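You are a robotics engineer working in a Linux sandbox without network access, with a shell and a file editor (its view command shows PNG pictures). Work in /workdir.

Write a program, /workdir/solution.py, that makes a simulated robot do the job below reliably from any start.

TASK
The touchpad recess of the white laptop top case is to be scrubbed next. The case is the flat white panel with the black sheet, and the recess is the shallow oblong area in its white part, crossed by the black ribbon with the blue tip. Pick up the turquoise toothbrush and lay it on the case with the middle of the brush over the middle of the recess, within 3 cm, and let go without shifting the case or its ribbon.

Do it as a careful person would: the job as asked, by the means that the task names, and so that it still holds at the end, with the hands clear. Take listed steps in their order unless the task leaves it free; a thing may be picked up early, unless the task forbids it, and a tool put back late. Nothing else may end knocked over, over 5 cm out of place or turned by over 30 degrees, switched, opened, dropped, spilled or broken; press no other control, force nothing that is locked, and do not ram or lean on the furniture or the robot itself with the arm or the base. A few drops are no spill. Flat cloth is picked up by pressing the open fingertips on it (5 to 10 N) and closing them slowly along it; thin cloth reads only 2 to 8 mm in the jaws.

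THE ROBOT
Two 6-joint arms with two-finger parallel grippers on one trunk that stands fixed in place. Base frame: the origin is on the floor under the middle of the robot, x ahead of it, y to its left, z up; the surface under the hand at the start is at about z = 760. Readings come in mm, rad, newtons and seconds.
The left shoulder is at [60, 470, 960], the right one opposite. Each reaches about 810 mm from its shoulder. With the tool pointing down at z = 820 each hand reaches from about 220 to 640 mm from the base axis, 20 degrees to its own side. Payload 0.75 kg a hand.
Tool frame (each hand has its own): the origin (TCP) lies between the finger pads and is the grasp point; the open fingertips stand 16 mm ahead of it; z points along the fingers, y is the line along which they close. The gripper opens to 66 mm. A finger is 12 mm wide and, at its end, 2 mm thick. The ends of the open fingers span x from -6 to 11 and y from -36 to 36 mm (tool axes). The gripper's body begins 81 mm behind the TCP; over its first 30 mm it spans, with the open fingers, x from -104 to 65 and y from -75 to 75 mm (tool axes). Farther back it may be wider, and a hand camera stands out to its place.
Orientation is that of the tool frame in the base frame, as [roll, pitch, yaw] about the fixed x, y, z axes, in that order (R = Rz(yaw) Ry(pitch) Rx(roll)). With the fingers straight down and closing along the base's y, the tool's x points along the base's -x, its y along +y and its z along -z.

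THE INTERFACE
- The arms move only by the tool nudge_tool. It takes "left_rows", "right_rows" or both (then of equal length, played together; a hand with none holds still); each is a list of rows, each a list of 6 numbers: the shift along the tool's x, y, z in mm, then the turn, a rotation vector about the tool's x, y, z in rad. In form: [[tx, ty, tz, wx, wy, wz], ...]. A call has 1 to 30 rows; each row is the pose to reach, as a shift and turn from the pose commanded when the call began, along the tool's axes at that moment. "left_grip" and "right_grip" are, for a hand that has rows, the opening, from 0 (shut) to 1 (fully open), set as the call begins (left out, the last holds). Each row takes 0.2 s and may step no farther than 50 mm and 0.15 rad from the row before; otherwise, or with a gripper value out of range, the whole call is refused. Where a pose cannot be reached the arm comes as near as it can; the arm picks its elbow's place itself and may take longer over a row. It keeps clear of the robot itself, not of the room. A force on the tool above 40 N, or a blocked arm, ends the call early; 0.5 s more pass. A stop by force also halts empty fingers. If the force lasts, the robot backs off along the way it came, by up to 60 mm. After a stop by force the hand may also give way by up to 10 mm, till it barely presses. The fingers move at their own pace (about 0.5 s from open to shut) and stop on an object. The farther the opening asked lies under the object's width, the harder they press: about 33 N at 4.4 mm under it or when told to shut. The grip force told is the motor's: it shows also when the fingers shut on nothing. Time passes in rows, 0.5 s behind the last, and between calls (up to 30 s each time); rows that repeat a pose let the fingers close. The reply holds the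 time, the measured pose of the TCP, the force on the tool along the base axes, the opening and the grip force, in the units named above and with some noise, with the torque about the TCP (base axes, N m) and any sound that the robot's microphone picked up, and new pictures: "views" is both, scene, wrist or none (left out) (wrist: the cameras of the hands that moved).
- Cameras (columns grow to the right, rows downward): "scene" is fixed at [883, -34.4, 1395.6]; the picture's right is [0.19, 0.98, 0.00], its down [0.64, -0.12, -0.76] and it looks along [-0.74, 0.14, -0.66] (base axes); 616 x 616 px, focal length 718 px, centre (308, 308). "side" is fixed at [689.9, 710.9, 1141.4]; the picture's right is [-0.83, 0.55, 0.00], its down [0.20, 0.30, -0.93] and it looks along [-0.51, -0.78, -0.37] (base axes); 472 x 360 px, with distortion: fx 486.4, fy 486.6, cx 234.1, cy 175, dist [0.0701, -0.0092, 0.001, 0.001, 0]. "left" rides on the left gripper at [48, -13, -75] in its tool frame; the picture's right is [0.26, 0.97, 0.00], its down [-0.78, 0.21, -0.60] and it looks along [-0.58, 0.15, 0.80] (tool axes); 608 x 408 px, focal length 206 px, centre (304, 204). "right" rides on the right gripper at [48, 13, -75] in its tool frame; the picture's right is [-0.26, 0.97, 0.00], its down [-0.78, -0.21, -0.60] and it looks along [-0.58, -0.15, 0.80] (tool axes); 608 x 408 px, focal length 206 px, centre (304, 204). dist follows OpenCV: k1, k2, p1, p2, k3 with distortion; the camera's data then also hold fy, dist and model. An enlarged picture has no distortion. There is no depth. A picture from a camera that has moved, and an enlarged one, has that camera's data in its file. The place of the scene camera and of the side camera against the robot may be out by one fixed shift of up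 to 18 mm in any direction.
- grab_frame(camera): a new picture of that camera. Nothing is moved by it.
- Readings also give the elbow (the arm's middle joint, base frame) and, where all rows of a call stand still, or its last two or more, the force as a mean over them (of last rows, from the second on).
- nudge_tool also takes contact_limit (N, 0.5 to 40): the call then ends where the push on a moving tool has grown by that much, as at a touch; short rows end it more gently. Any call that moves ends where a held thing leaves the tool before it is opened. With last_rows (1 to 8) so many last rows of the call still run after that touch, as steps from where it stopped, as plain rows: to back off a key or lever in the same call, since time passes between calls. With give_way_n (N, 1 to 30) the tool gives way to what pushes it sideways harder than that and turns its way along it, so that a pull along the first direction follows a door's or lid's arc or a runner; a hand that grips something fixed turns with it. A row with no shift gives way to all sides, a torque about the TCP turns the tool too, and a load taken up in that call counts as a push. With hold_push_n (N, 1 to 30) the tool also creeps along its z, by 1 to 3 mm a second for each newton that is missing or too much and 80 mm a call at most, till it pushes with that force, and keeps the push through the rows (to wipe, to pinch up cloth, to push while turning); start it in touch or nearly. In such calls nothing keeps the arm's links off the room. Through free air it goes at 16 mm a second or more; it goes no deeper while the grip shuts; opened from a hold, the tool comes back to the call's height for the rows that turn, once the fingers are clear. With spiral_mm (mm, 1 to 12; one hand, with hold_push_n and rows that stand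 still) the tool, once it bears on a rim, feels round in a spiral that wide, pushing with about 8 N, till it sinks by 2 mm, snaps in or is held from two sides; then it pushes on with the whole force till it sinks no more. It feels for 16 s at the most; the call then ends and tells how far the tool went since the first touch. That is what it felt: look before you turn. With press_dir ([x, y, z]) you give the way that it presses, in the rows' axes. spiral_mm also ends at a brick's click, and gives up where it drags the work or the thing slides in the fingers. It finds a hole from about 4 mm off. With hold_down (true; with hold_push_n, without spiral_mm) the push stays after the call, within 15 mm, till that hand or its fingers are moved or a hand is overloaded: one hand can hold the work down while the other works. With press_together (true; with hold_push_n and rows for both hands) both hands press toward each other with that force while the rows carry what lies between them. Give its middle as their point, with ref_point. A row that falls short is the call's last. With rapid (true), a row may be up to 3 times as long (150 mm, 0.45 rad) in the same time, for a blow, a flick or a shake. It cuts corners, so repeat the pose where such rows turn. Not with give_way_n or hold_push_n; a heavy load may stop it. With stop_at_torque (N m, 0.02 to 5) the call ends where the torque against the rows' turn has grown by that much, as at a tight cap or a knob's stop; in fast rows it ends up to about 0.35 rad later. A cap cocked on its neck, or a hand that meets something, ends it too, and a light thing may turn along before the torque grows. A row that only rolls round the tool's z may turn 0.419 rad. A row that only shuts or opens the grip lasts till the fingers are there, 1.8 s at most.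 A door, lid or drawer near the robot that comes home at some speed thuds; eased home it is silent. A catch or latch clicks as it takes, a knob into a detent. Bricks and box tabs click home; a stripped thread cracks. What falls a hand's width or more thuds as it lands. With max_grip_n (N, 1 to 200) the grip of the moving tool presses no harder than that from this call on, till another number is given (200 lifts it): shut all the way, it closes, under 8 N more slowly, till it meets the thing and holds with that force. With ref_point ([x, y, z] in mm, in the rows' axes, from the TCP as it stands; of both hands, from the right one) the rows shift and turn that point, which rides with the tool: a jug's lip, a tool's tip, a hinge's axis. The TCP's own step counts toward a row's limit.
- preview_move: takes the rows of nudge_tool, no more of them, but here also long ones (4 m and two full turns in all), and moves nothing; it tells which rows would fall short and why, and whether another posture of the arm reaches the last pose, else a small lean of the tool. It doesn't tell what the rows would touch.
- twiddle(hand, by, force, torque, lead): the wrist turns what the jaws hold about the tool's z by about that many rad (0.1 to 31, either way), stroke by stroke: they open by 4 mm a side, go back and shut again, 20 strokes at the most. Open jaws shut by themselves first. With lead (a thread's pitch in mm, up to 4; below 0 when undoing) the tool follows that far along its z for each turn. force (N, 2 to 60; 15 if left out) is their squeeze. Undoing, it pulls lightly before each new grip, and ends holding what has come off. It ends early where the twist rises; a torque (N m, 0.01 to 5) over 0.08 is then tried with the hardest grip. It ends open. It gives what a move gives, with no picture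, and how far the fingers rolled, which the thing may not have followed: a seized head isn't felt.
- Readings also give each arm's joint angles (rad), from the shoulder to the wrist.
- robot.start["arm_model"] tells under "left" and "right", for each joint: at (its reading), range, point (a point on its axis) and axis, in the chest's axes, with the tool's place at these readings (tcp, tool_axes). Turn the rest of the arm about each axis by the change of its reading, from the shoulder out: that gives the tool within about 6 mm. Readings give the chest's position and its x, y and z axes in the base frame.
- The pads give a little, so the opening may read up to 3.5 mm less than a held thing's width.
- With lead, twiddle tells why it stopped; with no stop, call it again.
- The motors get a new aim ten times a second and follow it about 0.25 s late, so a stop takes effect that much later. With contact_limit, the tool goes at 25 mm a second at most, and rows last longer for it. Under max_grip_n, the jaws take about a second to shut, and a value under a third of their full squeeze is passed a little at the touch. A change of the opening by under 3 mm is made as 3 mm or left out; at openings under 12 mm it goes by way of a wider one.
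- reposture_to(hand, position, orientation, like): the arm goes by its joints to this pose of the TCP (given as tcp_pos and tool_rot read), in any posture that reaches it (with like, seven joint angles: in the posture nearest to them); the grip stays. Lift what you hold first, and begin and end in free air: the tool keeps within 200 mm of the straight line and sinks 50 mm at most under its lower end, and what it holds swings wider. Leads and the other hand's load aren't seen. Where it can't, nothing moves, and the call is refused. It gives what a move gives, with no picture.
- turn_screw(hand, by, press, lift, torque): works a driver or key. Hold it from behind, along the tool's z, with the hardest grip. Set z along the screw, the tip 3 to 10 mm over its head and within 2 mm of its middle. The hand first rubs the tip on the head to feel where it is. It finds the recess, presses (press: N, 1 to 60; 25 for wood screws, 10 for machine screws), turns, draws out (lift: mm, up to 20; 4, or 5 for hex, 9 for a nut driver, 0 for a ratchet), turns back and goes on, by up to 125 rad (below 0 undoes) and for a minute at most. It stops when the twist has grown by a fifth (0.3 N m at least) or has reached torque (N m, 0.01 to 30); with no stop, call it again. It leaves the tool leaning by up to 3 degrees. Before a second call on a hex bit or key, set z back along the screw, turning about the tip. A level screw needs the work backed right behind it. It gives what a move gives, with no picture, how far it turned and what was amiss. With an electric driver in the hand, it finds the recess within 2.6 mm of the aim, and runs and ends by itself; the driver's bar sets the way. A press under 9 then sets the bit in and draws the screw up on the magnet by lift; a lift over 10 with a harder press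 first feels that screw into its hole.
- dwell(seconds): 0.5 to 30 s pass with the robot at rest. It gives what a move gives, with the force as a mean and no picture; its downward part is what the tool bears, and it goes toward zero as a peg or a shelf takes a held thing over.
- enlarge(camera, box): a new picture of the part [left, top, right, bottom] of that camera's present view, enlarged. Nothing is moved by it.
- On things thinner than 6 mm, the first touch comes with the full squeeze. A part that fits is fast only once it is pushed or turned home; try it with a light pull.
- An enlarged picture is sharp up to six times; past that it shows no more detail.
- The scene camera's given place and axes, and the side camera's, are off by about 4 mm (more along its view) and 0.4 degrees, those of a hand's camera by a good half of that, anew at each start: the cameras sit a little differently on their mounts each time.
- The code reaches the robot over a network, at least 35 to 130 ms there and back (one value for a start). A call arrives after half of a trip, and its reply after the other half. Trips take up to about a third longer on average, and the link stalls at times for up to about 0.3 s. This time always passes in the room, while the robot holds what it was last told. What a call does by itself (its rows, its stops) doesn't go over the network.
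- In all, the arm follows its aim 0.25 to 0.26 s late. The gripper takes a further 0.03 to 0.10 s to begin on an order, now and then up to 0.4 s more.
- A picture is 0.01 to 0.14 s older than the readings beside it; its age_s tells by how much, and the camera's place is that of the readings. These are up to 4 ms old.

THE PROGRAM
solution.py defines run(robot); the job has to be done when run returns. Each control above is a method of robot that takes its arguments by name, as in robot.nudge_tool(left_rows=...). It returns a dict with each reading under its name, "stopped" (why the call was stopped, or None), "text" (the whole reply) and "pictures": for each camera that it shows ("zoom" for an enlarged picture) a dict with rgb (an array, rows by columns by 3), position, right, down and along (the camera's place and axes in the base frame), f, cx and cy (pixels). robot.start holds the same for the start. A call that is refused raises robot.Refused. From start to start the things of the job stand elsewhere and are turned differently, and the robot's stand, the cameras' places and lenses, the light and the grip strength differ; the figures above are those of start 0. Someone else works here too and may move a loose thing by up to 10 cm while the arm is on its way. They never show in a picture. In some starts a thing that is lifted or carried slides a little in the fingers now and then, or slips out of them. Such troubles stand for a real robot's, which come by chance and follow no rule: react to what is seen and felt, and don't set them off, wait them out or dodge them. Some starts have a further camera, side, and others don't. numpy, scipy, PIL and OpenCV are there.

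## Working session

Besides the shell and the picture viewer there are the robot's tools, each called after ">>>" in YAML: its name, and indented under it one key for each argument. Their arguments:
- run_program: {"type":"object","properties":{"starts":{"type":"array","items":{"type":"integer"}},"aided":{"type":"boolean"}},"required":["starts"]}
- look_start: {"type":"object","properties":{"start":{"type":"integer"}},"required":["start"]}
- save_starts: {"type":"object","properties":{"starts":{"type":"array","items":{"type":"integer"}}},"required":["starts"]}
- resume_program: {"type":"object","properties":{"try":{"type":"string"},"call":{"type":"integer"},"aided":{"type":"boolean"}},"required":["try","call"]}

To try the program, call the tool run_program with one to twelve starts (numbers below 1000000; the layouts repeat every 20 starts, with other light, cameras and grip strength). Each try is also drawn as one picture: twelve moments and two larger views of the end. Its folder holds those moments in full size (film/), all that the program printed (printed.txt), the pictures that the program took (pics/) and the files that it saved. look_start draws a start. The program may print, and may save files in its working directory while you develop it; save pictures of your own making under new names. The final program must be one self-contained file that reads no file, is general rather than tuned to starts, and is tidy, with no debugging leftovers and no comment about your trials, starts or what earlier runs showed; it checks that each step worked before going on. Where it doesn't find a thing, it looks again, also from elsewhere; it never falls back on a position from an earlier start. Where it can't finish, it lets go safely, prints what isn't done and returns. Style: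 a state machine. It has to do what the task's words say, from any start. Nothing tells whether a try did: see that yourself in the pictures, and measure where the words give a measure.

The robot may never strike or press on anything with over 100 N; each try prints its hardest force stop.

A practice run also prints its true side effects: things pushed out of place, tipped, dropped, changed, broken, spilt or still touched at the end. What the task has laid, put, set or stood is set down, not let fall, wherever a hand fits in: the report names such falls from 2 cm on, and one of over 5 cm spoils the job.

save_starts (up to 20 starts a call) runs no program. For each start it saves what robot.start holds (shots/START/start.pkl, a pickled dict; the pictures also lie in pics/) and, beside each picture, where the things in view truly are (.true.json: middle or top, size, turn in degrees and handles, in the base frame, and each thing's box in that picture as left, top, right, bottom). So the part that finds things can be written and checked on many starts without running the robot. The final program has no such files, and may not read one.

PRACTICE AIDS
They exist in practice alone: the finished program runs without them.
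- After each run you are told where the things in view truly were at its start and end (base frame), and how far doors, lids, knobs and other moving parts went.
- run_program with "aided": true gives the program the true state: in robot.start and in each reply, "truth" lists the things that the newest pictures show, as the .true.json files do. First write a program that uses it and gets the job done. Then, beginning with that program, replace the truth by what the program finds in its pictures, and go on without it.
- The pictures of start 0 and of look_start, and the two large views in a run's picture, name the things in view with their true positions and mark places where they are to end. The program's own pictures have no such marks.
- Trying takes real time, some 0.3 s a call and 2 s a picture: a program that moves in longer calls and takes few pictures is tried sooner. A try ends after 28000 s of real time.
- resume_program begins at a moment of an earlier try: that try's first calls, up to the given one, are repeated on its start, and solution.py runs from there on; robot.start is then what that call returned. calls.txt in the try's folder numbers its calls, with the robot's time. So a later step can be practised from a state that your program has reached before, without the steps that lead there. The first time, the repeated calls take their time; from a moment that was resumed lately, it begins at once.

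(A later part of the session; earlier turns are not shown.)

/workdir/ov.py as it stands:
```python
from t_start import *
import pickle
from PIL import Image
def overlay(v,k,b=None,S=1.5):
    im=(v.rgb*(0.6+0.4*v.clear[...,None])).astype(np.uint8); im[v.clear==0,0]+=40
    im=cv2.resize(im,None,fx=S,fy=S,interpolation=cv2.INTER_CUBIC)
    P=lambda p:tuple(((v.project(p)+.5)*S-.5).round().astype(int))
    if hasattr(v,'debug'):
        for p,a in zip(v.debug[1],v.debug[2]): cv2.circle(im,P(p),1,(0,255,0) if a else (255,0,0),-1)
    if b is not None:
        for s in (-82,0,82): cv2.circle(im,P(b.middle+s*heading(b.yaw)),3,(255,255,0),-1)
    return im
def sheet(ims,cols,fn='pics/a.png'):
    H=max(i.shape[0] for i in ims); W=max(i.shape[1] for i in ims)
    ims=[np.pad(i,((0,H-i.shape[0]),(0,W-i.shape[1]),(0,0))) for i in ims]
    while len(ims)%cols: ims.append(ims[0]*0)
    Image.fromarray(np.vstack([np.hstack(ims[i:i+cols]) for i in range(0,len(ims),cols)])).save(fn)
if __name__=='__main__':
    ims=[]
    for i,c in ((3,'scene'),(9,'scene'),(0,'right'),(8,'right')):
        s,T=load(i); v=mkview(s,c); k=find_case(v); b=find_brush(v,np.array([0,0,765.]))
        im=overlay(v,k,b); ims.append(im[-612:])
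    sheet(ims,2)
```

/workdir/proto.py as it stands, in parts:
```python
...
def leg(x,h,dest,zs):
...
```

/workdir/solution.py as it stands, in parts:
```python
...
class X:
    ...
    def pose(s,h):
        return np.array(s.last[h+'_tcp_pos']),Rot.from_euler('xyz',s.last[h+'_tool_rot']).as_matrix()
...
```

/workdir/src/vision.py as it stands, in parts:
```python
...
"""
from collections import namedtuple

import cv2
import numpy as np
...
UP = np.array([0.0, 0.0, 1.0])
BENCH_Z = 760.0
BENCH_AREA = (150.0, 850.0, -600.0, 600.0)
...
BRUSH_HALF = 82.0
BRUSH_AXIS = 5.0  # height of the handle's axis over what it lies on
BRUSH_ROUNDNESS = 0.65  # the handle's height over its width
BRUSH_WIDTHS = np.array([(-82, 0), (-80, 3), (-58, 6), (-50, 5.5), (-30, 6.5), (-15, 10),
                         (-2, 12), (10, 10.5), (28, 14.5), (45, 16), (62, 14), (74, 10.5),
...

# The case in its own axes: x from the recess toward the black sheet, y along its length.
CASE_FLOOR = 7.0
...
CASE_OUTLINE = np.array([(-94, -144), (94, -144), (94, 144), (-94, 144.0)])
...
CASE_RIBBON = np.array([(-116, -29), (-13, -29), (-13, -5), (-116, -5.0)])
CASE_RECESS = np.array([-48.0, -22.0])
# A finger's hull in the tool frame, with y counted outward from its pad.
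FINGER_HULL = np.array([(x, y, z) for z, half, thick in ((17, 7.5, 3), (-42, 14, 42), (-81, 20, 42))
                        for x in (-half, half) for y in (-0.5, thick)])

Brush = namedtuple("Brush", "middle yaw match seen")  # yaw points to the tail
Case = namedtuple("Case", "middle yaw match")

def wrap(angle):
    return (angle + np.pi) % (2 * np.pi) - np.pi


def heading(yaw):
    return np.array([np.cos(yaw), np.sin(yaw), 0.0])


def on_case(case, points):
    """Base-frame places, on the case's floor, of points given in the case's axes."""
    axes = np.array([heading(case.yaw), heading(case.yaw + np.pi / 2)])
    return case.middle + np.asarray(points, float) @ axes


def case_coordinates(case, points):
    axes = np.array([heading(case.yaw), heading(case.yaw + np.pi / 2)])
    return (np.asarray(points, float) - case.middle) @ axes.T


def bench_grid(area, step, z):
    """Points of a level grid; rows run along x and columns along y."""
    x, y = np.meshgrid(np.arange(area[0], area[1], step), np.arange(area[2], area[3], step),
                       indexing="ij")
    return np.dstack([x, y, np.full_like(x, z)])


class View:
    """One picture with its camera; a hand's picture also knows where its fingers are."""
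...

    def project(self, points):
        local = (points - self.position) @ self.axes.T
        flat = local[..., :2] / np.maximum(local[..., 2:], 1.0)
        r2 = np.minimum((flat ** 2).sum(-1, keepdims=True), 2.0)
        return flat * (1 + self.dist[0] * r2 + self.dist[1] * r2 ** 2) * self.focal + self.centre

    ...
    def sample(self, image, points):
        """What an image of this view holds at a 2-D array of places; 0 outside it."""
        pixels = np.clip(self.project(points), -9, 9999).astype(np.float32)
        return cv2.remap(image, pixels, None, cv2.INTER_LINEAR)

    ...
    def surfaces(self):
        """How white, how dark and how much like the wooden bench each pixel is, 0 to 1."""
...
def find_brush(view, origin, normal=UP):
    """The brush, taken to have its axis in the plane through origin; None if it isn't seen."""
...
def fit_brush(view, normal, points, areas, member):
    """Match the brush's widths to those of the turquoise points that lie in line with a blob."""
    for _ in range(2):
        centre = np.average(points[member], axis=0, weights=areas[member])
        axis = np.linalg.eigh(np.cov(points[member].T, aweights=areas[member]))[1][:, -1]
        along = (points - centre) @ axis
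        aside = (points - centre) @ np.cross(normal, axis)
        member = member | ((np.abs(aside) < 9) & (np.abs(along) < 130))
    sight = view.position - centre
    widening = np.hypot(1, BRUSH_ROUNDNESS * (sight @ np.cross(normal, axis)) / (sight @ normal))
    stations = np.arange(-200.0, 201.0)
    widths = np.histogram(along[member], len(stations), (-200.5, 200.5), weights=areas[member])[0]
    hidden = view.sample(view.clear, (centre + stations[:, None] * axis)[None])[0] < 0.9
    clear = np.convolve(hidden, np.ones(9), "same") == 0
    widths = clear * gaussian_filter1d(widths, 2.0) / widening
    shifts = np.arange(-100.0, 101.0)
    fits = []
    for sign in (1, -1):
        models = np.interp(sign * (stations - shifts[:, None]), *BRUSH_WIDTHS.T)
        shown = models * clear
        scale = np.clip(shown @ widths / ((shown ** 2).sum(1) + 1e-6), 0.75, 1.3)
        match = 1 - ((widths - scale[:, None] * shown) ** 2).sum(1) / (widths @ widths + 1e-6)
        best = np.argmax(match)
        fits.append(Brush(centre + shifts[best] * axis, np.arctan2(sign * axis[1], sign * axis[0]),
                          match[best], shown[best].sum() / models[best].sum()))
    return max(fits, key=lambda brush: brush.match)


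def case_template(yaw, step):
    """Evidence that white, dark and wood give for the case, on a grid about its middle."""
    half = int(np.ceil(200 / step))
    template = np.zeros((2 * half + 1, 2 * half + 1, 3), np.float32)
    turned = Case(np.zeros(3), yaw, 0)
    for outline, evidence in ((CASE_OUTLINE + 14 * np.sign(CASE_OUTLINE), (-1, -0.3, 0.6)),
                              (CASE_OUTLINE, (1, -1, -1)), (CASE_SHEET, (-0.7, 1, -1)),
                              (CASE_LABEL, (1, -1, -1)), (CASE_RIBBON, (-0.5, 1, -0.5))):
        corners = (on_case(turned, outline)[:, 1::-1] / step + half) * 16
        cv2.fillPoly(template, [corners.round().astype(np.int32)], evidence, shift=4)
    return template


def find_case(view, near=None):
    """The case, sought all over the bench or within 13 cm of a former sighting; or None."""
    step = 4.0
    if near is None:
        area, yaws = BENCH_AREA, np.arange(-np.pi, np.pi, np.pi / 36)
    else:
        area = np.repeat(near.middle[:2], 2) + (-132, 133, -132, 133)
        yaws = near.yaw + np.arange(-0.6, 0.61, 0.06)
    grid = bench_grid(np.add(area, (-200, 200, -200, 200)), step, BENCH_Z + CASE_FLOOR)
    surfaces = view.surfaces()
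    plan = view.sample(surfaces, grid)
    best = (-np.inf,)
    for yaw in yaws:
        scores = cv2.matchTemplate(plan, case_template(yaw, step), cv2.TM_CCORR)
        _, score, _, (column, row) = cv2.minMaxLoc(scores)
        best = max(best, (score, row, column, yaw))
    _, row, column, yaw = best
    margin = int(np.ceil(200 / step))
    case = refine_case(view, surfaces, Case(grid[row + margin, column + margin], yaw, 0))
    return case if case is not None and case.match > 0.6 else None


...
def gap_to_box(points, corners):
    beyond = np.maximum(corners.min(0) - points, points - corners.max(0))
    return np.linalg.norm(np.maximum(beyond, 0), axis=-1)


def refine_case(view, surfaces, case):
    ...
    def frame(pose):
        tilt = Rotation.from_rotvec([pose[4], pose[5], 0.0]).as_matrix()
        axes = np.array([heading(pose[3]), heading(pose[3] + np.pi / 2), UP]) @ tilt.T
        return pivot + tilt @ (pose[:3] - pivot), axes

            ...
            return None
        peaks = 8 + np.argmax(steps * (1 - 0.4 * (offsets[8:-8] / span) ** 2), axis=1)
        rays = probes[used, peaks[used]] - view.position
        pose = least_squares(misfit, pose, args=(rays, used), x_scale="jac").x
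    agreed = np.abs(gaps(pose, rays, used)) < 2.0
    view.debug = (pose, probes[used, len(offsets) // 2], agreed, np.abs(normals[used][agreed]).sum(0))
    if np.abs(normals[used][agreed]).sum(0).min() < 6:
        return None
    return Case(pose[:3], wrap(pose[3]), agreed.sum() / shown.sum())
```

View /workdir/pics/a.png

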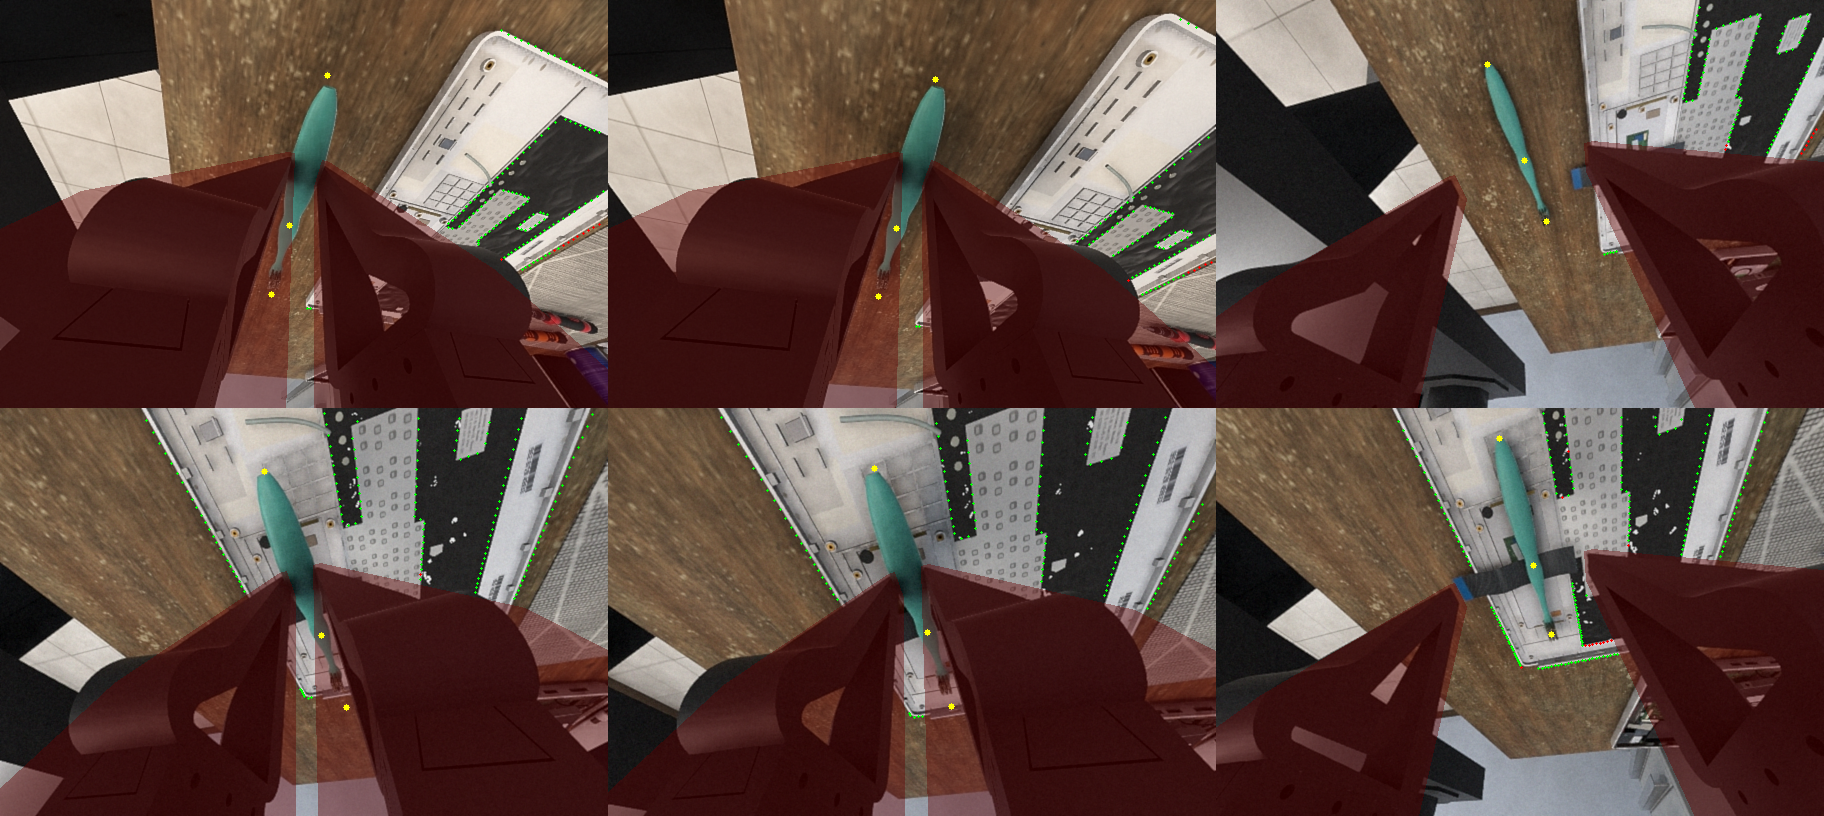

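```bash
cd /workdir; python3 - <<'E'
s=open('src/vision.py').read()
a=s.index('FINGER_HULL ='); b=s.index('Brush = namedtuple')
s=s[:a]+'''FINGER_HULL = np.array([(x, y, z) for z, half, inner, outer in
                        ((17, 7.5, -0.5, 3), (-40, 13, 3, 46), (-81, 18, 7, 46))
                        for x in (-half, half) for y in (inner, outer)])

'''+s[b:]
a=s.index('BRUSH_WIDTHS ='); b=s.index('# The case in its own')
s=s[:a]+'''BRUSH_WIDTHS = np.array([(-82, 0), (-79, 3), (-55, 6), (-47, 5.5), (-27, 6.5), (-12, 10),
                         (1, 12), (13, 10.5), (31, 14.5), (48, 16), (65, 14), (77, 10.5),
                         (84, 5), (85, 0)])

'''+s[b:]
open('src/vision.py','w').write(s)
E
python3 t_log.py runs/003_start8 lift:left aim:right pre:right | grep -E "droop|pre|check"|cut -c1-70; python3 t_log.py runs/004_start1 | grep -E "LIFT|GRIP" | cut -c1-60
```

```text
pre     l z779 B[-3.  1.],-3 0.99/1.0 C--  0.1s
grip    l z779 droop 3/0 B[-3.  1.],-3 0.99/1.0 C--  0.2s
lift    l z809 droop 12/9 B[-3.  2.],-3 0.99/1.0 C--  [73.  5.] 0.2s
carry   l z818 droop 12/8 B[1. 6.],-2 0.99/1.0 C[-1. -1.  1.],-2 0.91 
aim     l z794 droop 12/8 B[1. 8.],-2 0.98/1.0 C[-1. -1.  0.],-1 0.90 
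down    l z777 droop 6/1 B[1. 5.],-2 0.99/1.0 C[ 0. -0. -2.],-2 0.84 t
check   l z842 B[-0.  8.],-3 0.98/1.0 C[-2.  1.  1.],-3 0.88 tilt[1. 1
pre     r z779 B[-2.  3.],2 0.99/1.0 C--  0.1s
grip    r z779 droop 3/0 B[-2.  2.],2 0.99/1.0 C--  0.2s
lift    r z796 droop 12/8 B[-1.  5.],2 0.98/1.0 C--  0.2s
carry   r z823 droop 15/10 B[0. 3.],1 0.99/1.0 C[3. 2. 2.],2 0.91 tilt
aim     r z803 droop 12/9 B[-0.  3.],1 0.98/1.0 C[2. 1. 2.],2 0.91 til
down    r z786 droop 3/1 B[0. 3.],2 0.98/1.0 C[1. 1. 1.],3 0.90 tilt[1
check   r z851 B[-1.  6.],2 0.98/1.0 C[2. 4. 2.],2 0.93 tilt[1. 1.] [1
GRIP44  l z776 droop 0/1 B[-4. -5.],-3 1.00/0.8 C--  0.2s
LIFT44  l z806 droop -3/3 B[-4. -4.],-3 1.00/0.7 C--  0.2s
GRIP36  l z776 droop 0/0 B[-5. -4.],-4 1.00/0.8 C--  0.2s
LIFT36  l z805 droop 0/2 B[-4. -4.],-3 1.00/0.9 C--  0.2s
GRIP30  l z776 droop 0/0 B[-4. -5.],-3 1.00/0.9 C--  0.2s
LIFT30  l z802 droop 0/3 B[-4. -4.],-3 0.99/1.0 C--  0.2s
GRIP24  l z776 droop -3/0 B[-4. -4.],-4 1.00/0.9 C--  0.2s
LIFT24  l z803 droop 0/3 B[-3. -3.],-3 0.99/1.0 C--  0.2s
GRIP30  l z778 droop 3/0 B[-4. -6.],-2 0.99/1.0 C--  0.2s
LIFT30  l z808 droop 0/2 B[-4. -4.],-3 0.99/1.0 C--  [15. 11
GRIP0   l z776 droop 3/2 B[-3. -8.],-3 1.00/0.8 C--  0.2s
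LIFT0   l z800 droop 3/4 B[-3. -7.],-3 1.00/0.8 C--  0.2s
GRIP-6  l z776 droop 0/0 B[-3. -4.],-3 1.00/0.7 C--  0.2s
LIFT-6  l z799 droop 3/3 B[-2. -4.],-2 1.00/0.7 C--  [14. 11
```

View /workdir/pics/a.png

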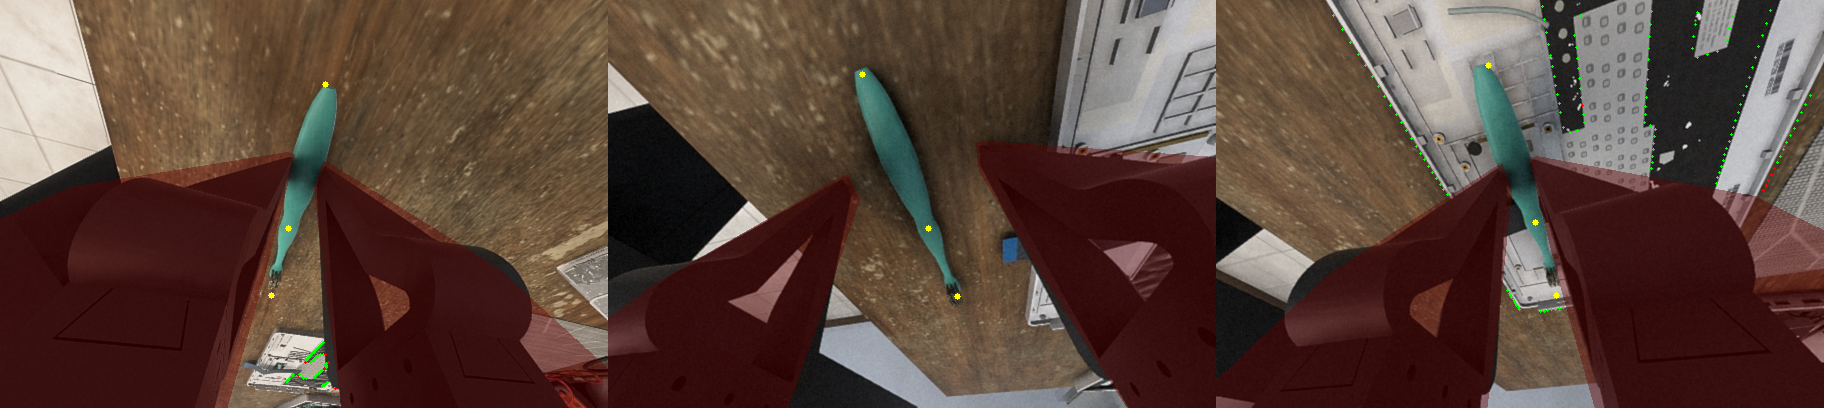

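```bash
cd /workdir; python3 - <<'E'
s=open('src/vision.py').read()
s=s.replace('from collections import namedtuple\n','from collections import namedtuple\nfrom enum import Enum, auto\n')
s=s.replace('''Case = namedtuple("Case", "middle yaw match")''','''Case = namedtuple("Case", "middle yaw match tilt", defaults=(0.0, np.eye(3)))
Place = namedtuple("Place", "middle yaw")''')
s=s.replace("Case(np.zeros(3), yaw, 0)","Case(np.zeros(3), yaw)").replace("column + margin], yaw, 0)","column + margin], yaw)")
s=s.replace('''    return Case(pose[:3], wrap(pose[3]), agreed.sum() / shown.sum())''','''    return Case(pose[:3], wrap(pose[3]), agreed.sum() / shown.sum(), rotation(pose[4], pose[5], 0))''')
s=s.replace("tilt = Rotation.from_rotvec([pose[4], pose[5], 0.0]).as_matrix()","tilt = rotation(pose[4], pose[5], 0)")
s=s.replace('''def on_case(case''','''def rotation(*vector):
    return Rotation.from_rotvec(vector).as_matrix()


def level_distance(first, second):
    return np.linalg.norm((first - second)[..., :2], axis=-1)


def on_case(case''')
s=s.replace('''    def project(self, points):''','''    def level(self, tilt):
        """Take a known tilt of the hand out of the camera's place."""
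        if self.tcp is not None:
            self.position = self.tcp + (self.position - self.tcp) @ tilt
            self.axes = self.axes @ tilt

    def doubt(self, point):
        """About how far off this view may put a point."""
        return 15.0 if self.tcp is None else 0.08 * np.linalg.norm(point - self.position)

    def project(self, points):''')
s=s.replace("np.clip(shown @ widths / ((shown ** 2).sum(1) + 1e-6), 0.75, 1.3)","np.clip(shown @ widths / ((shown ** 2).sum(1) + 1e-6), 0.65, 1.3)")
open('src/vision.py','w').write(s)
E
cat > src/motion.py <<'E'


class Hand:
    """One arm. It is steered by its pinch point, between the fingers just behind their ends."""

    PINCH = 11.0
    WRIST = 211.0  # from the pinch point back to the wrist's pitch joint
    LINK = 303.0  # length of the upper arm, and of the forearm
    STRETCH = 572.0  # the tool leans outward so that the wrist stays this near the shoulder
    MAX_LEAN = 0.45
    MAX_TWIST = 2.98
    FULL_OPENING = 66.0

    def __init__(self, robot, side, readings):
        self.robot, self.side, self.readings = robot, side, readings
        joint = robot.start["arm_model"][side]["point"][1]
        self.shoulder = np.add(readings["chest position"], np.dot(joint, readings["chest axes"]))
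        self.tilt = np.eye(3)  # what the read orientation has over the true one
        self.aim_tcp, self.aim_axes = self.tcp, self.read_axes
        self.rising = None  # the way the shoulder last moved
        self.picture = None

    def reading(self, name):
        return self.readings[f"{self.side}_{name}"]

    @property
    def tcp(self):
        return np.array(self.reading("tcp_pos"), float)

    @property
    def read_axes(self):
        return Rotation.from_euler("xyz", self.reading("tool_rot")).as_matrix()

    @property
    def axes(self):
        return self.tilt.T @ self.read_axes

    @property
    def point(self):
        return self.tcp + self.PINCH * self.axes[:, 2]

    @property
    def yaw(self):
        return np.arctan2(self.axes[1, 0], self.axes[0, 0])

    def view(self):
        if self.picture is None:
            self.take(self.robot.grab_frame(camera=self.side))
        view = View(self.picture, self.tcp, self.read_axes, self.reading("opening"))
        view.level(self.tilt)
        return view

    def take(self, reply):
        self.readings.update({name: reply[name] for name in self.readings if name in reply})
        self.picture = reply.get("pictures", {}).get(self.side)

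    def reach(self, point):
        return level_distance(point, self.shoulder)

    def azimuth(self, point):
        return np.arctan2(point[..., 1] - self.shoulder[1], point[..., 0] - self.shoulder[0])

    def twist(self, point, yaw):
        """The wrist's roll that a yaw needs at a point, counted from the middle of its range."""
        return wrap(yaw - self.azimuth(point) - np.pi)

    def elevation(self, point):
        """The upper arm's angle over the horizon."""
        out, up = self.reach(point), point[2] + self.WRIST - self.shoulder[2]
        stretch = min(np.hypot(out, up), self.STRETCH)
        return np.arctan2(up, out) + np.arccos(stretch / (2 * self.LINK))

    def posture(self, point, yaw):
        """Tool axes with x along the yaw and the fingers as nearly straight down as reach allows."""
        outward = heading(self.azimuth(point))
        for lean in np.arange(0.0, self.MAX_LEAN, 0.01):
            wrist = point + self.WRIST * (np.cos(lean) * UP - np.sin(lean) * outward)
            if np.linalg.norm(wrist - self.shoulder) <= self.STRETCH:
                break
        upright = np.column_stack([heading(yaw), heading(yaw - np.pi / 2), -UP])
        return rotation(*lean * np.cross(outward, UP)) @ upright

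    def lag(self, point):
        """How far from its aim the soft arm will come to rest on going to a point."""
        lag = self.tcp - self.aim_tcp
        climb = self.elevation(point) - self.elevation(self.point)
        if abs(climb) > 0.015 and (climb > 0) != self.rising:
            self.rising = bool(climb > 0)
            outward = heading(self.azimuth(point))
            sideways = np.cross(UP, outward)
            out, up = (-6.0, 11 - 0.055 * self.reach(point)) if self.rising else (4.0, 7.0)
            return out * outward + up * UP + (lag @ sideways) * sideways
        return lag

    def move(self, point, yaw=None, pace=16.0, opening=None):
        """Bring the pinch point to a place, by `pace` mm a row; False if it was stopped."""
        yaw = self.yaw if yaw is None else yaw
        twist_now = self.twist(self.point, self.yaw)
        twist = twist_now + wrap(self.twist(point, yaw) - twist_now)
        if abs(twist) > self.MAX_TWIST + 0.25:
            twist = wrap(twist)
        twist = np.clip(twist, -self.MAX_TWIST, self.MAX_TWIST)
        turn = twist - twist_now + wrap(self.azimuth(point) - self.azimuth(self.point))
        axes = self.posture(point, self.yaw + turn)
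        lag = self.lag(point)
        start, end = self.tcp - lag, point - self.PINCH * axes[:, 2] - lag
        rest = Rotation.from_matrix(self.aim_axes.T @ self.tilt @ axes @ rotation(0, 0, turn))
        count = int(np.ceil(max(np.linalg.norm(end - start) / pace,
                                (abs(turn) + rest.magnitude()) / 0.14, 1)))
        shares = np.linspace(0, 1, count + 1)
        path = [(start + share * (end - start), self.aim_axes @ rotation(*share * rest.as_rotvec())
                 @ rotation(0, 0, -share * turn)) for share in shares]
        slack = np.linspace(self.aim_tcp, start, int(np.linalg.norm(start - self.aim_tcp) / 40) + 2)
        return self.follow([(tcp, self.aim_axes) for tcp in slack[1:]] + path[1:] + path[-1:], opening)

    def shift(self, rise=0.0, rows=3, opening=None):
        """Raise or lower the aim and stay there."""
        return self.follow([(self.aim_tcp + rise * UP, self.aim_axes)] * rows, opening)

    def follow(self, path, opening):
        grip = {} if opening is None else {f"{self.side}_grip": opening / self.FULL_OPENING}
        for first in range(0, len(path), 20):
            part = path[first:first + 20]
            rows = [np.r_[(tcp - self.aim_tcp) @ self.aim_axes,
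                          Rotation.from_matrix(self.aim_axes.T @ axes).as_rotvec()].tolist()
                    for tcp, axes in part]
            reply = self.robot.nudge_tool(**{f"{self.side}_rows": rows}, **grip)
            self.take(reply)
            self.aim_tcp, self.aim_axes = part[-1]
            if reply["stopped"]:
                print(f"The {self.side} hand was stopped: {reply['stopped']}")
                self.aim_tcp, self.aim_axes, self.rising = self.tcp, self.read_axes, None
                return False
        return True

    def touch_down(self, lowest, step):
        """Sink in small steps till something bears the tool, then take the push off it again."""
        free_force, overdrive = self.reading("wrist_force")[2], 0.0
        while self.point[2] > lowest:
            height = self.point[2]
            if not self.shift(-step):
                return False
            sunk, force = height - self.point[2], self.reading("wrist_force")[2]
            overdrive = max(overdrive + step - sunk, 0.0)
            if sunk > 0.7 * step:
                free_force, overdrive = max(min(force, free_force + 1.0), 4.0), 0.0
            elif (force > max(free_force, 4.0) + 2.5 and overdrive > 1.2) or overdrive > 12:
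                return self.shift(overdrive + 3.0, rows=1)
        return False

    def ease_up(self, rise):
        """Lift the fingertips a hair, working through the slack of the joints."""
        goal = self.point[2] + rise
        for _ in range(16):
            if self.point[2] >= goal:
                return True
            self.shift(2.0, rows=1)
        return False


class State(Enum):
    SURVEY = auto()
    SEARCH = auto()
    APPROACH = auto()
    ALIGN = auto()
    GRIP = auto()
    CARRY = auto()
    AIM = auto()
    LOWER = auto()
    RELEASE = auto()
    WITHDRAW = auto()
    FINISH = auto()
    GIVE_UP = auto()
    END = auto()


class Job:
    """Moves the brush in legs: to the recess, or first to a spot that both hands reach."""

    HOVER = 90.0  # over the brush, to look
    CARRY_HEIGHT = 36.0
    NARROW = 32.0  # opening round the brush
    REACH = 595.0  # with the fingers straight down
    GRIP_STATIONS = (36.0, 48.0, 26.0, 58.0, 18.0, 66.0)  # from the middle to the tail, best first
    TOLERANCE = 16.0
    MAX_TRIES = 16
    LOOKOUTS = ((280, 300, 980), (270, 90, 1000), (420, 110, 1000), (380, 400, 1000), (480, 280, 980))

    def __init__(self, robot):
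        self.robot = robot
        readings = {name: value for name, value in robot.start.items() if name != "pictures"}
        self.hands = [Hand(robot, side, readings) for side in ("left", "right")]
        self.fixed_cameras = [name for name in ("scene", "side") if name in robot.start["pictures"]]
        self.hand = self.hands[0]
        self.case = self.brush = self.place = self.origin = None
        self.final_leg = self.laid = False
        self.station, self.skew, self.droop, self.grip_height = self.GRIP_STATIONS[0], 0.0, 0.0, 0.0
        self.tries = self.searches = 0
        self.trouble = ""

    def run(self):
        state = State.SURVEY
        while state is not State.END:
            try:
                state = getattr(self, state.name.lower())()
            except self.robot.Refused as refusal:
                self.trouble = f"a call was refused ({refusal})"
                if state is State.GIVE_UP:
                    print(f"The hands could not be cleared: {self.trouble}.")
                state = State.END if state is State.GIVE_UP else State.GIVE_UP

    # Seeing

    def fixed_views(self):
        return [View(self.robot.grab_frame(camera=name)["pictures"][name])
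                for name in self.fixed_cameras]

    def case_in(self, view):
        """The case in a view, which is levelled by it; None if it doesn't show."""
        case = (self.case and find_case(view, self.case)) or find_case(view)
        if case:
            view.level(case.tilt)
        return case

    def sight_all(self):
        """Look with every camera and keep the surest case; gives each view with its case."""
        views = self.fixed_views()
        for hand in self.hands:
            hand.picture = None
            views.append(hand.view())
        sightings = [(view, self.case_in(view)) for view in views]
        cases = [(view.doubt(case.middle) / case.match, case) for view, case in sightings if case]
        self.case = min(cases, key=lambda entry: entry[0])[1] if cases else None
        return sightings

    def sight_case(self):
        """Measure the case from the working hand, and with it that hand's tilt."""
        view = self.hand.view()
        case = find_case(view, self.case)
        if not case or case.match < 0.75:
            return False
        tilt = self.hand.tilt @ case.tilt
        if Rotation.from_matrix(tilt).magnitude() < 0.16:
            self.hand.tilt = tilt
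        self.case = case
        return True

    def lying_brush(self, view, case):
        """The brush at rest in a view, be it on the bench or on the case."""
        brush = find_brush(view, (BENCH_Z + BRUSH_AXIS) * UP)
        if brush and case and gap_to_box(case_coordinates(case, brush.middle), CASE_OUTLINE) == 0:
            brush = find_brush(view, case.middle + BRUSH_AXIS * UP)
        return brush

    def sight_brush(self):
        brush = self.lying_brush(self.hand.view(), self.case)
        if brush and brush.seen > 0.65:
            self.brush = brush
            return True
        return False

    def holding(self):
        return 6.0 < self.hand.reading("opening") < 20.0

    def sight_held_brush(self):
        """Measure how the brush sits in the jaws; False if it isn't there."""
        hand, view = self.hand, self.hand.view()
        fits = []
        for droop in np.arange(-0.2, 0.8, 0.05):
            brush = find_brush(view, hand.point, np.cos(droop) * UP - np.sin(droop) * heading(hand.yaw))
            if brush:
                fits.append((brush.match, droop, brush))
        if not fits or not self.holding():
            return False
        _, self.droop, brush = max(fits, key=lambda fit: fit[0])
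        self.station = (hand.point - brush.middle) @ heading(brush.yaw) / np.cos(self.droop)
        self.skew = wrap(brush.yaw - hand.yaw)
        return abs(self.skew) < 0.5

    # Planning

    def surface_under(self, point):
        over_case = gap_to_box(case_coordinates(self.case, point), CASE_OUTLINE) == 0
        return BENCH_Z + CASE_FLOOR * over_case

    def pinch_at(self, place):
        """Where the pinch point is when it holds the brush lying at a place."""
        point = place.middle + self.station * heading(place.yaw)
        return np.r_[point[:2], self.surface_under(point) + BRUSH_AXIS]

    def choose_station(self):
        """Where to take the brush, so that the fingers keep off the ribbon and the case's rim."""
        def room(station):
            sweep = np.linspace(-self.NARROW / 2, self.NARROW / 2, 9)[:, None]
            tips = case_coordinates(self.case, self.brush.middle + station * heading(self.brush.yaw)
                                    + sweep * heading(self.brush.yaw + np.pi / 2))
            rim = np.abs((np.abs(tips) - CASE_OUTLINE.max(0)).max(1))
            return min(gap_to_box(tips, CASE_RIBBON).min(), rim.min() + 4, 12.0)
        self.station = max(self.GRIP_STATIONS, key=room)

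    def goal(self, hand, yaw):
        """The brush along the recess, turned little from a yaw, with the fingers beside the ribbon."""
        places = []
        for side in (1, -1):
            shifts = [shift for shift in range(9) if gap_to_box(
                CASE_RECESS + (0, side * (self.station + shift)), CASE_RIBBON) >= 16]
            middle = on_case(self.case, CASE_RECESS + (0, side * min(shifts, default=8)))
            places.append(Place(middle, wrap(self.case.yaw + side * np.pi / 2)))

        def effort(place):
            point = self.pinch_at(place)
            return abs(wrap(place.yaw - yaw)) + max(hand.reach(point) - self.REACH - 10, 0) / 5
        return min(places, key=effort)

    def relay_spot(self, sightings, yaw):
        """A place on bare bench that both hands reach; None if no view shows one."""
        step = 4.0
        grid = bench_grid(BENCH_AREA, step, self.case.middle[2])
        local = case_coordinates(self.case, grid)
        bare = np.zeros(grid.shape[:2], bool)
        for view, case in sightings:
            if case:
                wood = view.sample(view.surfaces(), on_case(case, local) - CASE_FLOOR * UP)[..., 2]
                bare |= cv2.blur(wood, (3, 3)) > 0.5
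        for station in np.linspace(-BRUSH_HALF, BRUSH_HALF, 17):
            bare |= level_distance(grid, self.brush.middle + station * heading(self.brush.yaw)) < 22
        bare &= (gap_to_box(local, CASE_OUTLINE) > 0) & (gap_to_box(local, CASE_RIBBON) > 0)
        bare = cv2.medianBlur(bare.astype(np.uint8), 3)
        room = step * cv2.distanceTransform(np.pad(bare, 1), cv2.DIST_L2, 5)[1:-1, 1:-1]
        reach = np.maximum(*(hand.reach(grid) for hand in self.hands))
        usable = (reach < self.REACH - 20) & (level_distance(grid, np.zeros(3)) > 270)
        best, best_score = None, -np.inf
        for turn in np.arange(-np.pi, np.pi, np.pi / 12):
            clearance = room
            for back in np.linspace(self.station - BRUSH_HALF, self.station + BRUSH_HALF, 9):
                across, down = -back * heading(yaw + turn)[1::-1] / step
                moved = cv2.warpAffine(room, np.array([[1, 0, -across], [0, 1, -down]]), room.shape[::-1])
                clearance = np.minimum(clearance, moved + 10 * (abs(back) > 30))
            twist = np.maximum(*(np.abs(hand.twist(grid, yaw + turn)) for hand in self.hands))
            score = np.minimum(clearance, 70) - 0.5 * np.maximum(reach - 520, 0) - 25 * abs(turn)
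            score[~usable | (clearance < 28) | (twist > Hand.MAX_TWIST - 0.15)] = -np.inf
            if score.max() > best_score:
                point = grid[np.unravel_index(np.argmax(score), score.shape)]
                best = Place(point - self.station * heading(yaw + turn), wrap(yaw + turn))
                best_score = score.max()
        return best

    def plan_leg(self, sightings):
        """Choose the hand and where it takes the brush; False if there is no way."""
        self.choose_station()
        pick = self.pinch_at(self.brush)
        goals = {hand: self.goal(hand, self.brush.yaw) for hand in self.hands}
        far = {hand: hand.reach(self.pinch_at(goals[hand])) for hand in self.hands}
        self.hand = min(self.hands, key=lambda hand: max(hand.reach(pick), far[hand]))
        picker, layer = min(self.hands, key=lambda hand: hand.reach(pick)), min(far, key=far.get)
        self.final_leg = picker is layer or max(self.hand.reach(pick), far[self.hand]) < self.REACH
        if self.final_leg:
            self.place = goals[self.hand]
        else:
            self.hand, self.place = picker, self.relay_spot(sightings, goals[layer].yaw)
        return self.place is not None

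    def send(self, hand, lookout):
        """Take an empty hand to a high place on its own side."""
        point = np.multiply(lookout, (1.0, np.sign(hand.shoulder[1]), 1.0))
        if np.linalg.norm(hand.point - point) > 40:
            hand.move(point, hand.azimuth(point) + np.pi - 0.8 * np.sign(hand.shoulder[1]),
                      pace=40.0, opening=Hand.FULL_OPENING)

    def other_hand(self):
        return self.hands[self.hand is self.hands[0]]

    def retry(self, trouble, state=State.WITHDRAW):
        print(f"Trying again: {trouble}.")
        self.trouble = trouble
        self.tries += 1
        return state

    # States

    def survey(self):
        """Find the case and the brush; see whether the job is done, else plan the next leg."""
        sightings = self.sight_all()
        found = [(view, case, self.lying_brush(view, case or self.case)) for view, case in sightings]
        found = sorted((entry for entry in found if entry[2] and entry[2].seen > 0.65),
                       key=lambda entry: entry[0].doubt(entry[2].middle) / entry[2].seen)
        if not self.case or not found:
            self.trouble = f"the {'toothbrush' if self.case else 'case'} was not found"
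            return State.SEARCH
        self.brush = found[0][2]
        if self.laid:
            offsets = [level_distance(brush.middle, on_case(case, CASE_RECESS))
                       for _, case, brush in found if case]
            if not offsets:
                self.trouble = "no view shows the toothbrush together with the case"
                return State.SEARCH
            print(f"The brush's middle lies {offsets[0]:.0f} mm from the middle of the recess.")
            if offsets[0] < self.TOLERANCE:
                return State.FINISH
            self.retry("the toothbrush lies off the middle of the recess")
        if self.tries >= self.MAX_TRIES:
            return State.GIVE_UP
        if not self.plan_leg(sightings):
            self.trouble = "no bare spot was found that both hands reach"
            return State.SEARCH
        return State.APPROACH

    def search(self):
        """Look from elsewhere: one hand goes to its next lookout while the other stands aside."""
        if self.searches >= 2 * len(self.LOOKOUTS):
            return State.GIVE_UP
        self.hand = self.hands[self.searches % 2]
        self.send(self.other_hand(), self.LOOKOUTS[0])
        self.send(self.hand, self.LOOKOUTS[(self.searches // 2 + (self.searches > 0)) % len(self.LOOKOUTS)])
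        self.searches += 1
        return State.SURVEY

    def approach(self):
        """Clear the other hand away and hover over the brush with the jaws along it."""
        self.send(self.other_hand(), self.LOOKOUTS[0])
        if not self.hand.move(self.pinch_at(self.brush) + self.HOVER * UP, self.brush.yaw, pace=35.0,
                              opening=Hand.FULL_OPENING):
            return self.retry("the hand was stopped on its way to the toothbrush")
        self.sight_case()
        return State.ALIGN

    def align(self):
        """Come down round the handle in stages, each on a new picture."""
        hand = self.hand
        for height, opening in ((45.0, None), (22.0, None), (8.0, self.NARROW)):
            if not self.sight_brush():
                return self.retry("the toothbrush is no longer under the hand")
            self.choose_station()
            point = self.pinch_at(self.brush)
            leeway = 5 + 0.4 * (hand.point[2] - point[2])
            if level_distance(point, hand.point) > leeway or abs(wrap(self.brush.yaw - hand.yaw)) > 0.3:
                return self.retry("the toothbrush is not where it was")
            if not hand.move(point + height * UP, self.brush.yaw, opening=opening):
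                return self.retry("the hand met something on its way down")
        return State.GRIP

    def brush_between_fingers(self):
        if not self.sight_brush():
            return False
        along, aside, _ = (self.pinch_at(self.brush) - self.hand.point) @ self.hand.axes
        return abs(along) < 12 and abs(aside) < 9 and abs(wrap(self.brush.yaw - self.hand.yaw)) < 0.3

    def grip(self):
        """Feel for the surface, lift the fingertips just clear of it, shut them and lift."""
        hand = self.hand
        if not self.brush_between_fingers():
            return self.retry("the toothbrush is not between the fingers")
        point = self.pinch_at(self.brush)
        if not hand.touch_down(point[2] - 15, step=2.0) or not hand.ease_up(1.0):
            return self.retry("the fingers did not find the surface")
        if not self.brush_between_fingers():
            return self.retry("the toothbrush is not between the fingers")
        self.laid = False
        hand.shift(rows=5, opening=0.0)
        if not self.holding():
            return self.retry("the fingers shut without the toothbrush", State.RELEASE)
        self.origin = Place(self.brush.middle, self.brush.yaw)
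        self.grip_height = hand.point[2] - point[2]
        hand.move(np.r_[hand.point[:2], self.carry_level()], pace=10.0)
        return State.CARRY

    def carry_level(self):
        """Low, but with the lower end of the brush well clear of the case and its ribbon."""
        dip = abs(np.sin(self.droop)) * (BRUSH_HALF + self.station * np.sign(self.droop))
        return BENCH_Z + BRUSH_AXIS + max(self.CARRY_HEIGHT, 24 + dip)

    def carry(self):
        """Go to the place in short stretches, checking the hold and the height after each."""
        hand = self.hand
        for _ in range(20):
            if not self.sight_held_brush():
                return self.lost()
            point = np.r_[self.pinch_at(self.place)[:2], self.carry_level()]
            distance = level_distance(point, hand.point)
            if distance < 10:
                return State.AIM
            if hand.point[2] < point[2] - 8:
                hand.move(np.r_[hand.point[:2], point[2]], pace=10.0)
            share = 1 / np.ceil(distance / 100)
            point[:2] = hand.point[:2] + share * (point - hand.point)[:2]
            hand.move(point, hand.yaw + share * wrap(self.place.yaw - self.skew - hand.yaw))
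        self.trouble = "the hand cannot get to the place"
        return State.GIVE_UP

    def lost(self):
        """The brush doesn't show in the jaws: it is gone, or hangs so that it must be taken anew."""
        self.final_leg = False
        if self.holding():
            self.place = None
            return self.retry("the toothbrush has shifted in the fingers", State.LOWER)
        return self.retry("the toothbrush slipped out of the fingers")

    def aim(self):
        """Measure the case from over the place, and put the place right by it."""
        hand, former = self.hand, self.case
        if not self.sight_case():
            hand.move(hand.point + 35 * heading(hand.yaw) + 8 * UP)
            if not self.sight_case():
                self.sight_all()
        if self.case is None or self.tries >= self.MAX_TRIES:
            self.case, self.place, self.final_leg = former, self.origin, False
        elif self.final_leg:
            self.place = self.goal(hand, hand.yaw)
        elif self.place is not self.origin and self.case_gap(self.place) < 20:
            sightings = self.sight_all()
            self.place = (self.case and self.relay_spot(sightings, self.place.yaw)) or self.origin
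            self.case = self.case or former
        if level_distance(self.pinch_at(self.place), hand.point) > 30:
            return self.retry("the place is not where it was", State.CARRY)
        return State.LOWER

    def case_gap(self, place):
        stations = np.linspace(-BRUSH_HALF, BRUSH_HALF, 9)[:, None]
        local = case_coordinates(self.case, place.middle + stations * heading(place.yaw))
        return min(gap_to_box(local, CASE_OUTLINE).min(), gap_to_box(local, CASE_RIBBON).min())

    def lower(self):
        """Come down over the place, then sink till the brush rests."""
        hand = self.hand
        point = np.r_[hand.point[:2], self.surface_under(hand.point) + BRUSH_AXIS]
        for height in (20.0, 7.0):
            yaw = None
            if self.place:
                if not self.sight_held_brush():
                    return self.lost()
                if self.final_leg and self.sight_case():
                    self.place = self.goal(hand, hand.yaw)
                point, yaw = self.pinch_at(self.place), self.place.yaw - self.skew
                if level_distance(point, hand.point) > 15 + height:
                    return self.retry("the place is not where it was", State.CARRY)
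            hand.move(point + (self.grip_height + height) * UP, yaw, pace=8.0)
        rests = hand.touch_down(point[2] + self.grip_height - 12, step=1.5)
        if not self.holding():
            return self.lost()
        if not rests and self.place not in (None, self.origin):
            self.place, self.final_leg = self.origin, False
            return self.retry("nothing bore the toothbrush at the place", State.CARRY)
        self.laid = self.final_leg
        return State.RELEASE

    def release(self):
        """Open the fingers just a little, so that they touch nothing round the brush."""
        self.hand.shift(rows=4, opening=self.NARROW - 4)
        return State.WITHDRAW

    def withdraw(self):
        """Rise straight up, and open fully once the fingers are clear."""
        hand = self.hand
        top = np.r_[hand.point[:2], BENCH_Z + BRUSH_AXIS + self.HOVER]
        if hand.point[2] < top[2] - 60:
            hand.move(top - 55 * UP, pace=10.0)
        hand.move(top, pace=25.0, opening=Hand.FULL_OPENING)
        self.droop = 0.0
        return State.SURVEY

    def finish(self):
        for hand in (self.other_hand(), self.hand):
            self.send(hand, self.LOOKOUTS[0])
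        print("Done: the toothbrush lies over the touchpad recess, and the hands are clear.")
        return State.END

    def give_up(self):
        """Set down what is held, let go and clear the hands."""
        print(f"Not done: the toothbrush is not known to lie over the recess; {self.trouble}.")
        if self.holding():
            self.place, self.final_leg = None, False
            self.lower()
            self.release()
            self.withdraw()
        for hand in (self.other_hand(), self.hand):
            self.send(hand, self.LOOKOUTS[0])
        return State.END


def run(robot):
    Job(robot).run()
E
cat > src/dev.py <<'E'


# ---- development harness ----
import pickle
_Job = Job
class Spy:
    def __init__(s, robot):
        s.r = robot; s.start = robot.start; s.Refused = robot.Refused; s.T = {}; s.log = []; s.state = ''; s.last = dict(robot.start); s.job=None; s.lines=[]
        s.note(robot.start)
    def note(s, r):
        for t in r.get('truth') or []: s.T[t['name']] = t
        s.last.update(r)
    def nudge_tool(s, **kw):
        r = s.r.nudge_tool(**kw); s.note(r)
        side = 'left' if 'left_rows' in kw else 'right'
        h = [h for h in s.job.hands if h.side == side][0]
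        row = np.array(kw[side + '_rows'][-1]); aim = h.aim_tcp + h.aim_axes @ row[:3]
        p = np.array(r[side + '_tcp_pos']); o = heading(h.azimuth(p))
        s.lines.append(f"  {s.state:8s} {side[0]} t{r['time_s']:.1f} at {np.round(p,1)} r{h.reach(p):.0f} lag {(p-aim)@o:.1f} {(p-aim)[2]:.1f} F {r[side+'_wrist_force']} o {r[side+'_opening']} {r['stopped'] or ''}")
        return r
    def grab_frame(s, **kw):
        r = s.r.grab_frame(**kw); s.note(r)
        c = kw['camera']; p = dict(r['pictures'][c]); p['rgb'] = cv2.imencode('.png', p['rgb'])[1]
        s.log.append((s.state, {**{k: v for k, v in s.last.items() if k not in ('truth', 'text', 'arm_model')}, 'pictures': {c: p}, 'T': dict(s.T)}))
        return r
def run(robot):
    spy = Spy(robot); job = _Job(spy); spy.job = job
    for st in State:
        if st is State.END: continue
        def wrapf(f, name):
            def g():
                spy.state = name
                nxt = f()
                b = spy.T.get('old toothbrush'); rb = spy.T.get('keyboard ribbon')
                h = job.hand
                line = f"{name}>{nxt.name} {h.side[0]} t{spy.last['time_s']:.0f} pt{np.round(h.point).astype(int)} tilt{np.round(np.degrees(Rotation.from_matrix(h.tilt).as_rotvec()[:2])).astype(int)}"
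                if name in ('SURVEY', 'ALIGN') and job.brush: line += f" B{np.round(job.brush.middle[:2]).astype(int)}{np.degrees(job.brush.yaw):.0f} m{job.brush.match:.2f}"
                if name in ('SURVEY', 'AIM', 'APPROACH') and job.case: line += f" C{np.round(on_case(job.case, CASE_RECESS)).astype(int)}{np.degrees(job.case.yaw):.0f} m{job.case.match:.2f}"
                if name in ('SURVEY', 'AIM') and job.place: line += f" P{np.round(job.place.middle[:2]).astype(int)}{np.degrees(job.place.yaw):.0f}"
                if name in ('GRIP', 'CARRY', 'LOWER'): line += f" s{job.station:.0f} dr{np.degrees(job.droop):.0f} sk{np.degrees(job.skew):.0f} gh{job.grip_height:.1f} o{h.reading('opening')}"
                if b: line += f" |true {[int(v) for v in b['centre']]} {b['yaw']:.0f} {b['tilt']}"
                spy.lines.append(line)
                return nxt
            return g
        setattr(job, st.name.lower(), wrapf(getattr(job, st.name.lower()), st.name))
    try:
        job.run()
    finally:
        pickle.dump(spy.log, open('log.pkl', 'wb')); open('trace.txt', 'w').write('\n'.join(spy.lines) + '\n')
E
cat > build.sh <<'E'
#!/bin/bash
cd /workdir
if [ "$1" = final ]; then cat src/vision.py src/motion.py | grep -v 'view.debug' > solution.py; else cat src/vision.py src/motion.py src/dev.py $1 > solution.py; fi
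python3 -c "import solution"
E
chmod +x build.sh; ./build.sh; grep -v "^ *$" runs/002_start0/calls.txt | head -5 | cut -c1-200
```

```text
1 0.1 s enlarge
2 0.1 s enlarge
3 0.2 s preview_move
4 0.3 s preview_move
5 3.9 s nudge_tool
```

>>> run_program:
  starts: [0]
  aided: true

```text
start 0: the program ran to its end; ended at 115 s after 109 calls; force stops 0; side effects: none; picture: runs/005_start0/film.png
truly, at the start (base frame, mm): old toothbrush middle [381.0, 280.0, 768.0], turned -90.0 degrees; touchpad recess top [398.0, -121.0, 767.0], turned -90.0 degrees; keyboard ribbon middle [381.0, -116.0, 769.0], its own corners [[330.0, -104.0, 766.0], [330.0, -128.0, 766.0], [433.0, -128.0, 768.0], [433.0, -104.0, 768.0]], 100% lying open; laptop top case middle [446.0, -99.0, 767.0], turned -90.0 degrees; wide head screw middle [598.0, 295.0, 766.0], turned -90.0 degrees; screw tray middle [663.0, 310.0, 776.0], turned -109.0 degrees; touchpad bracket middle [598.0, 102.0, 762.0], turned -94.0 degrees; coin cell middle [691.0, 373.0, 766.0], turned -90.0 degrees; memory module middle [790.0, 270.0, 868.0], turned -93.0 degrees; laptop fan middle [549.0, -348.0, 772.0], turned to -0.0 degrees (shut 0.0, open 360.0); top tower drawer middle [815.0, 265.0, 967.0], slid to 0.0 (shut 0.0, open 95.0); fourth tower drawer middle [815.0, 263.0, 920.0], slid to 0.0 (shut 0.0, open 95.0); memory module middle [815.0, 270.0, 915.0], turned -85.0 degrees; antistatic wrap middle [822.0, 232.0, 993.0], its own corners [[770.0, 321.0, 1005.0], [733.0, 187.0, 961.0], [872.0, 169.0, 933.0], [908.0, 294.0, 995.0]], 70% lying open; drawer tower middle [815.0, 262.0, 881.0], turned -90.0 degrees; pink pry tool middle [769.0, 245.0, 774.0], turned -90.0 degrees
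truly, at the end (base frame, mm): old toothbrush middle [401.0, -119.0, 774.0], turned -88.0 degrees; touchpad recess top [398.0, -121.0, 767.0], turned -90.0 degrees; keyboard ribbon middle [382.0, -116.0, 769.0], its own corners [[330.0, -105.0, 766.0], [331.0, -129.0, 766.0], [433.0, -127.0, 768.0], [433.0, -103.0, 768.0]], 100% lying open; laptop fan middle [549.0, -348.0, 772.0], turned to -0.0 degrees (shut 0.0, open 360.0); laptop top case middle [446.0, -98.0, 767.0], turned -90.0 degrees; opened laptop middle [567.0, -443.0, 769.0], turned -100.0 degrees; hard drive middle [604.0, -382.0, 778.0], turned -78.0 degrees; wide head screw middle [598.0, 295.0, 766.0], turned -90.0 degrees; screw tray middle [663.0, 310.0, 776.0], turned -109.0 degrees; touchpad bracket middle [598.0, 102.0, 762.0], turned -94.0 degrees; laptop lid middle [689.0, -465.0, 866.0], turned to 108.5 degrees (shut 0.0, open 130.0)
truly, parts that move: laptop fan turns from 0 (shut) to 360 (open) degrees: -0 at the start, -0 to -0 on the way, -0 at the end; top tower drawer slides from 0 (shut) to 95 (open) mm: 0 at the start, 0 to 0 on the way, 0 at the end; fourth tower drawer slides from 0 (shut) to 95 (open) mm: 0 at the start, 0 to 0 on the way, 0 at the end; laptop lid turns from 0 (shut) to 130 (open) degrees: 108.5 at the start, 108.5 to 108.5 on the way, 108.5 at the end; bottom tower drawer slides from 0 (shut) to 95 (open) mm: 0 at the start, 0 to 0 on the way, 0 at the end; second tower drawer slides from 0 (shut) to 95 (open) mm: 56 at the start, 56 to 56 on the way, 56 at the end; third tower drawer slides from 0 (shut) to 95 (open) mm: 0 at the start, 0 to 0 on the way, 0 at the end
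Trying again: the toothbrush is no longer under the hand.
The brush's middle lies 4 mm from the middle of the recess.
Done: the toothbrush lies over the touchpad recess, and the hands are clear.
```

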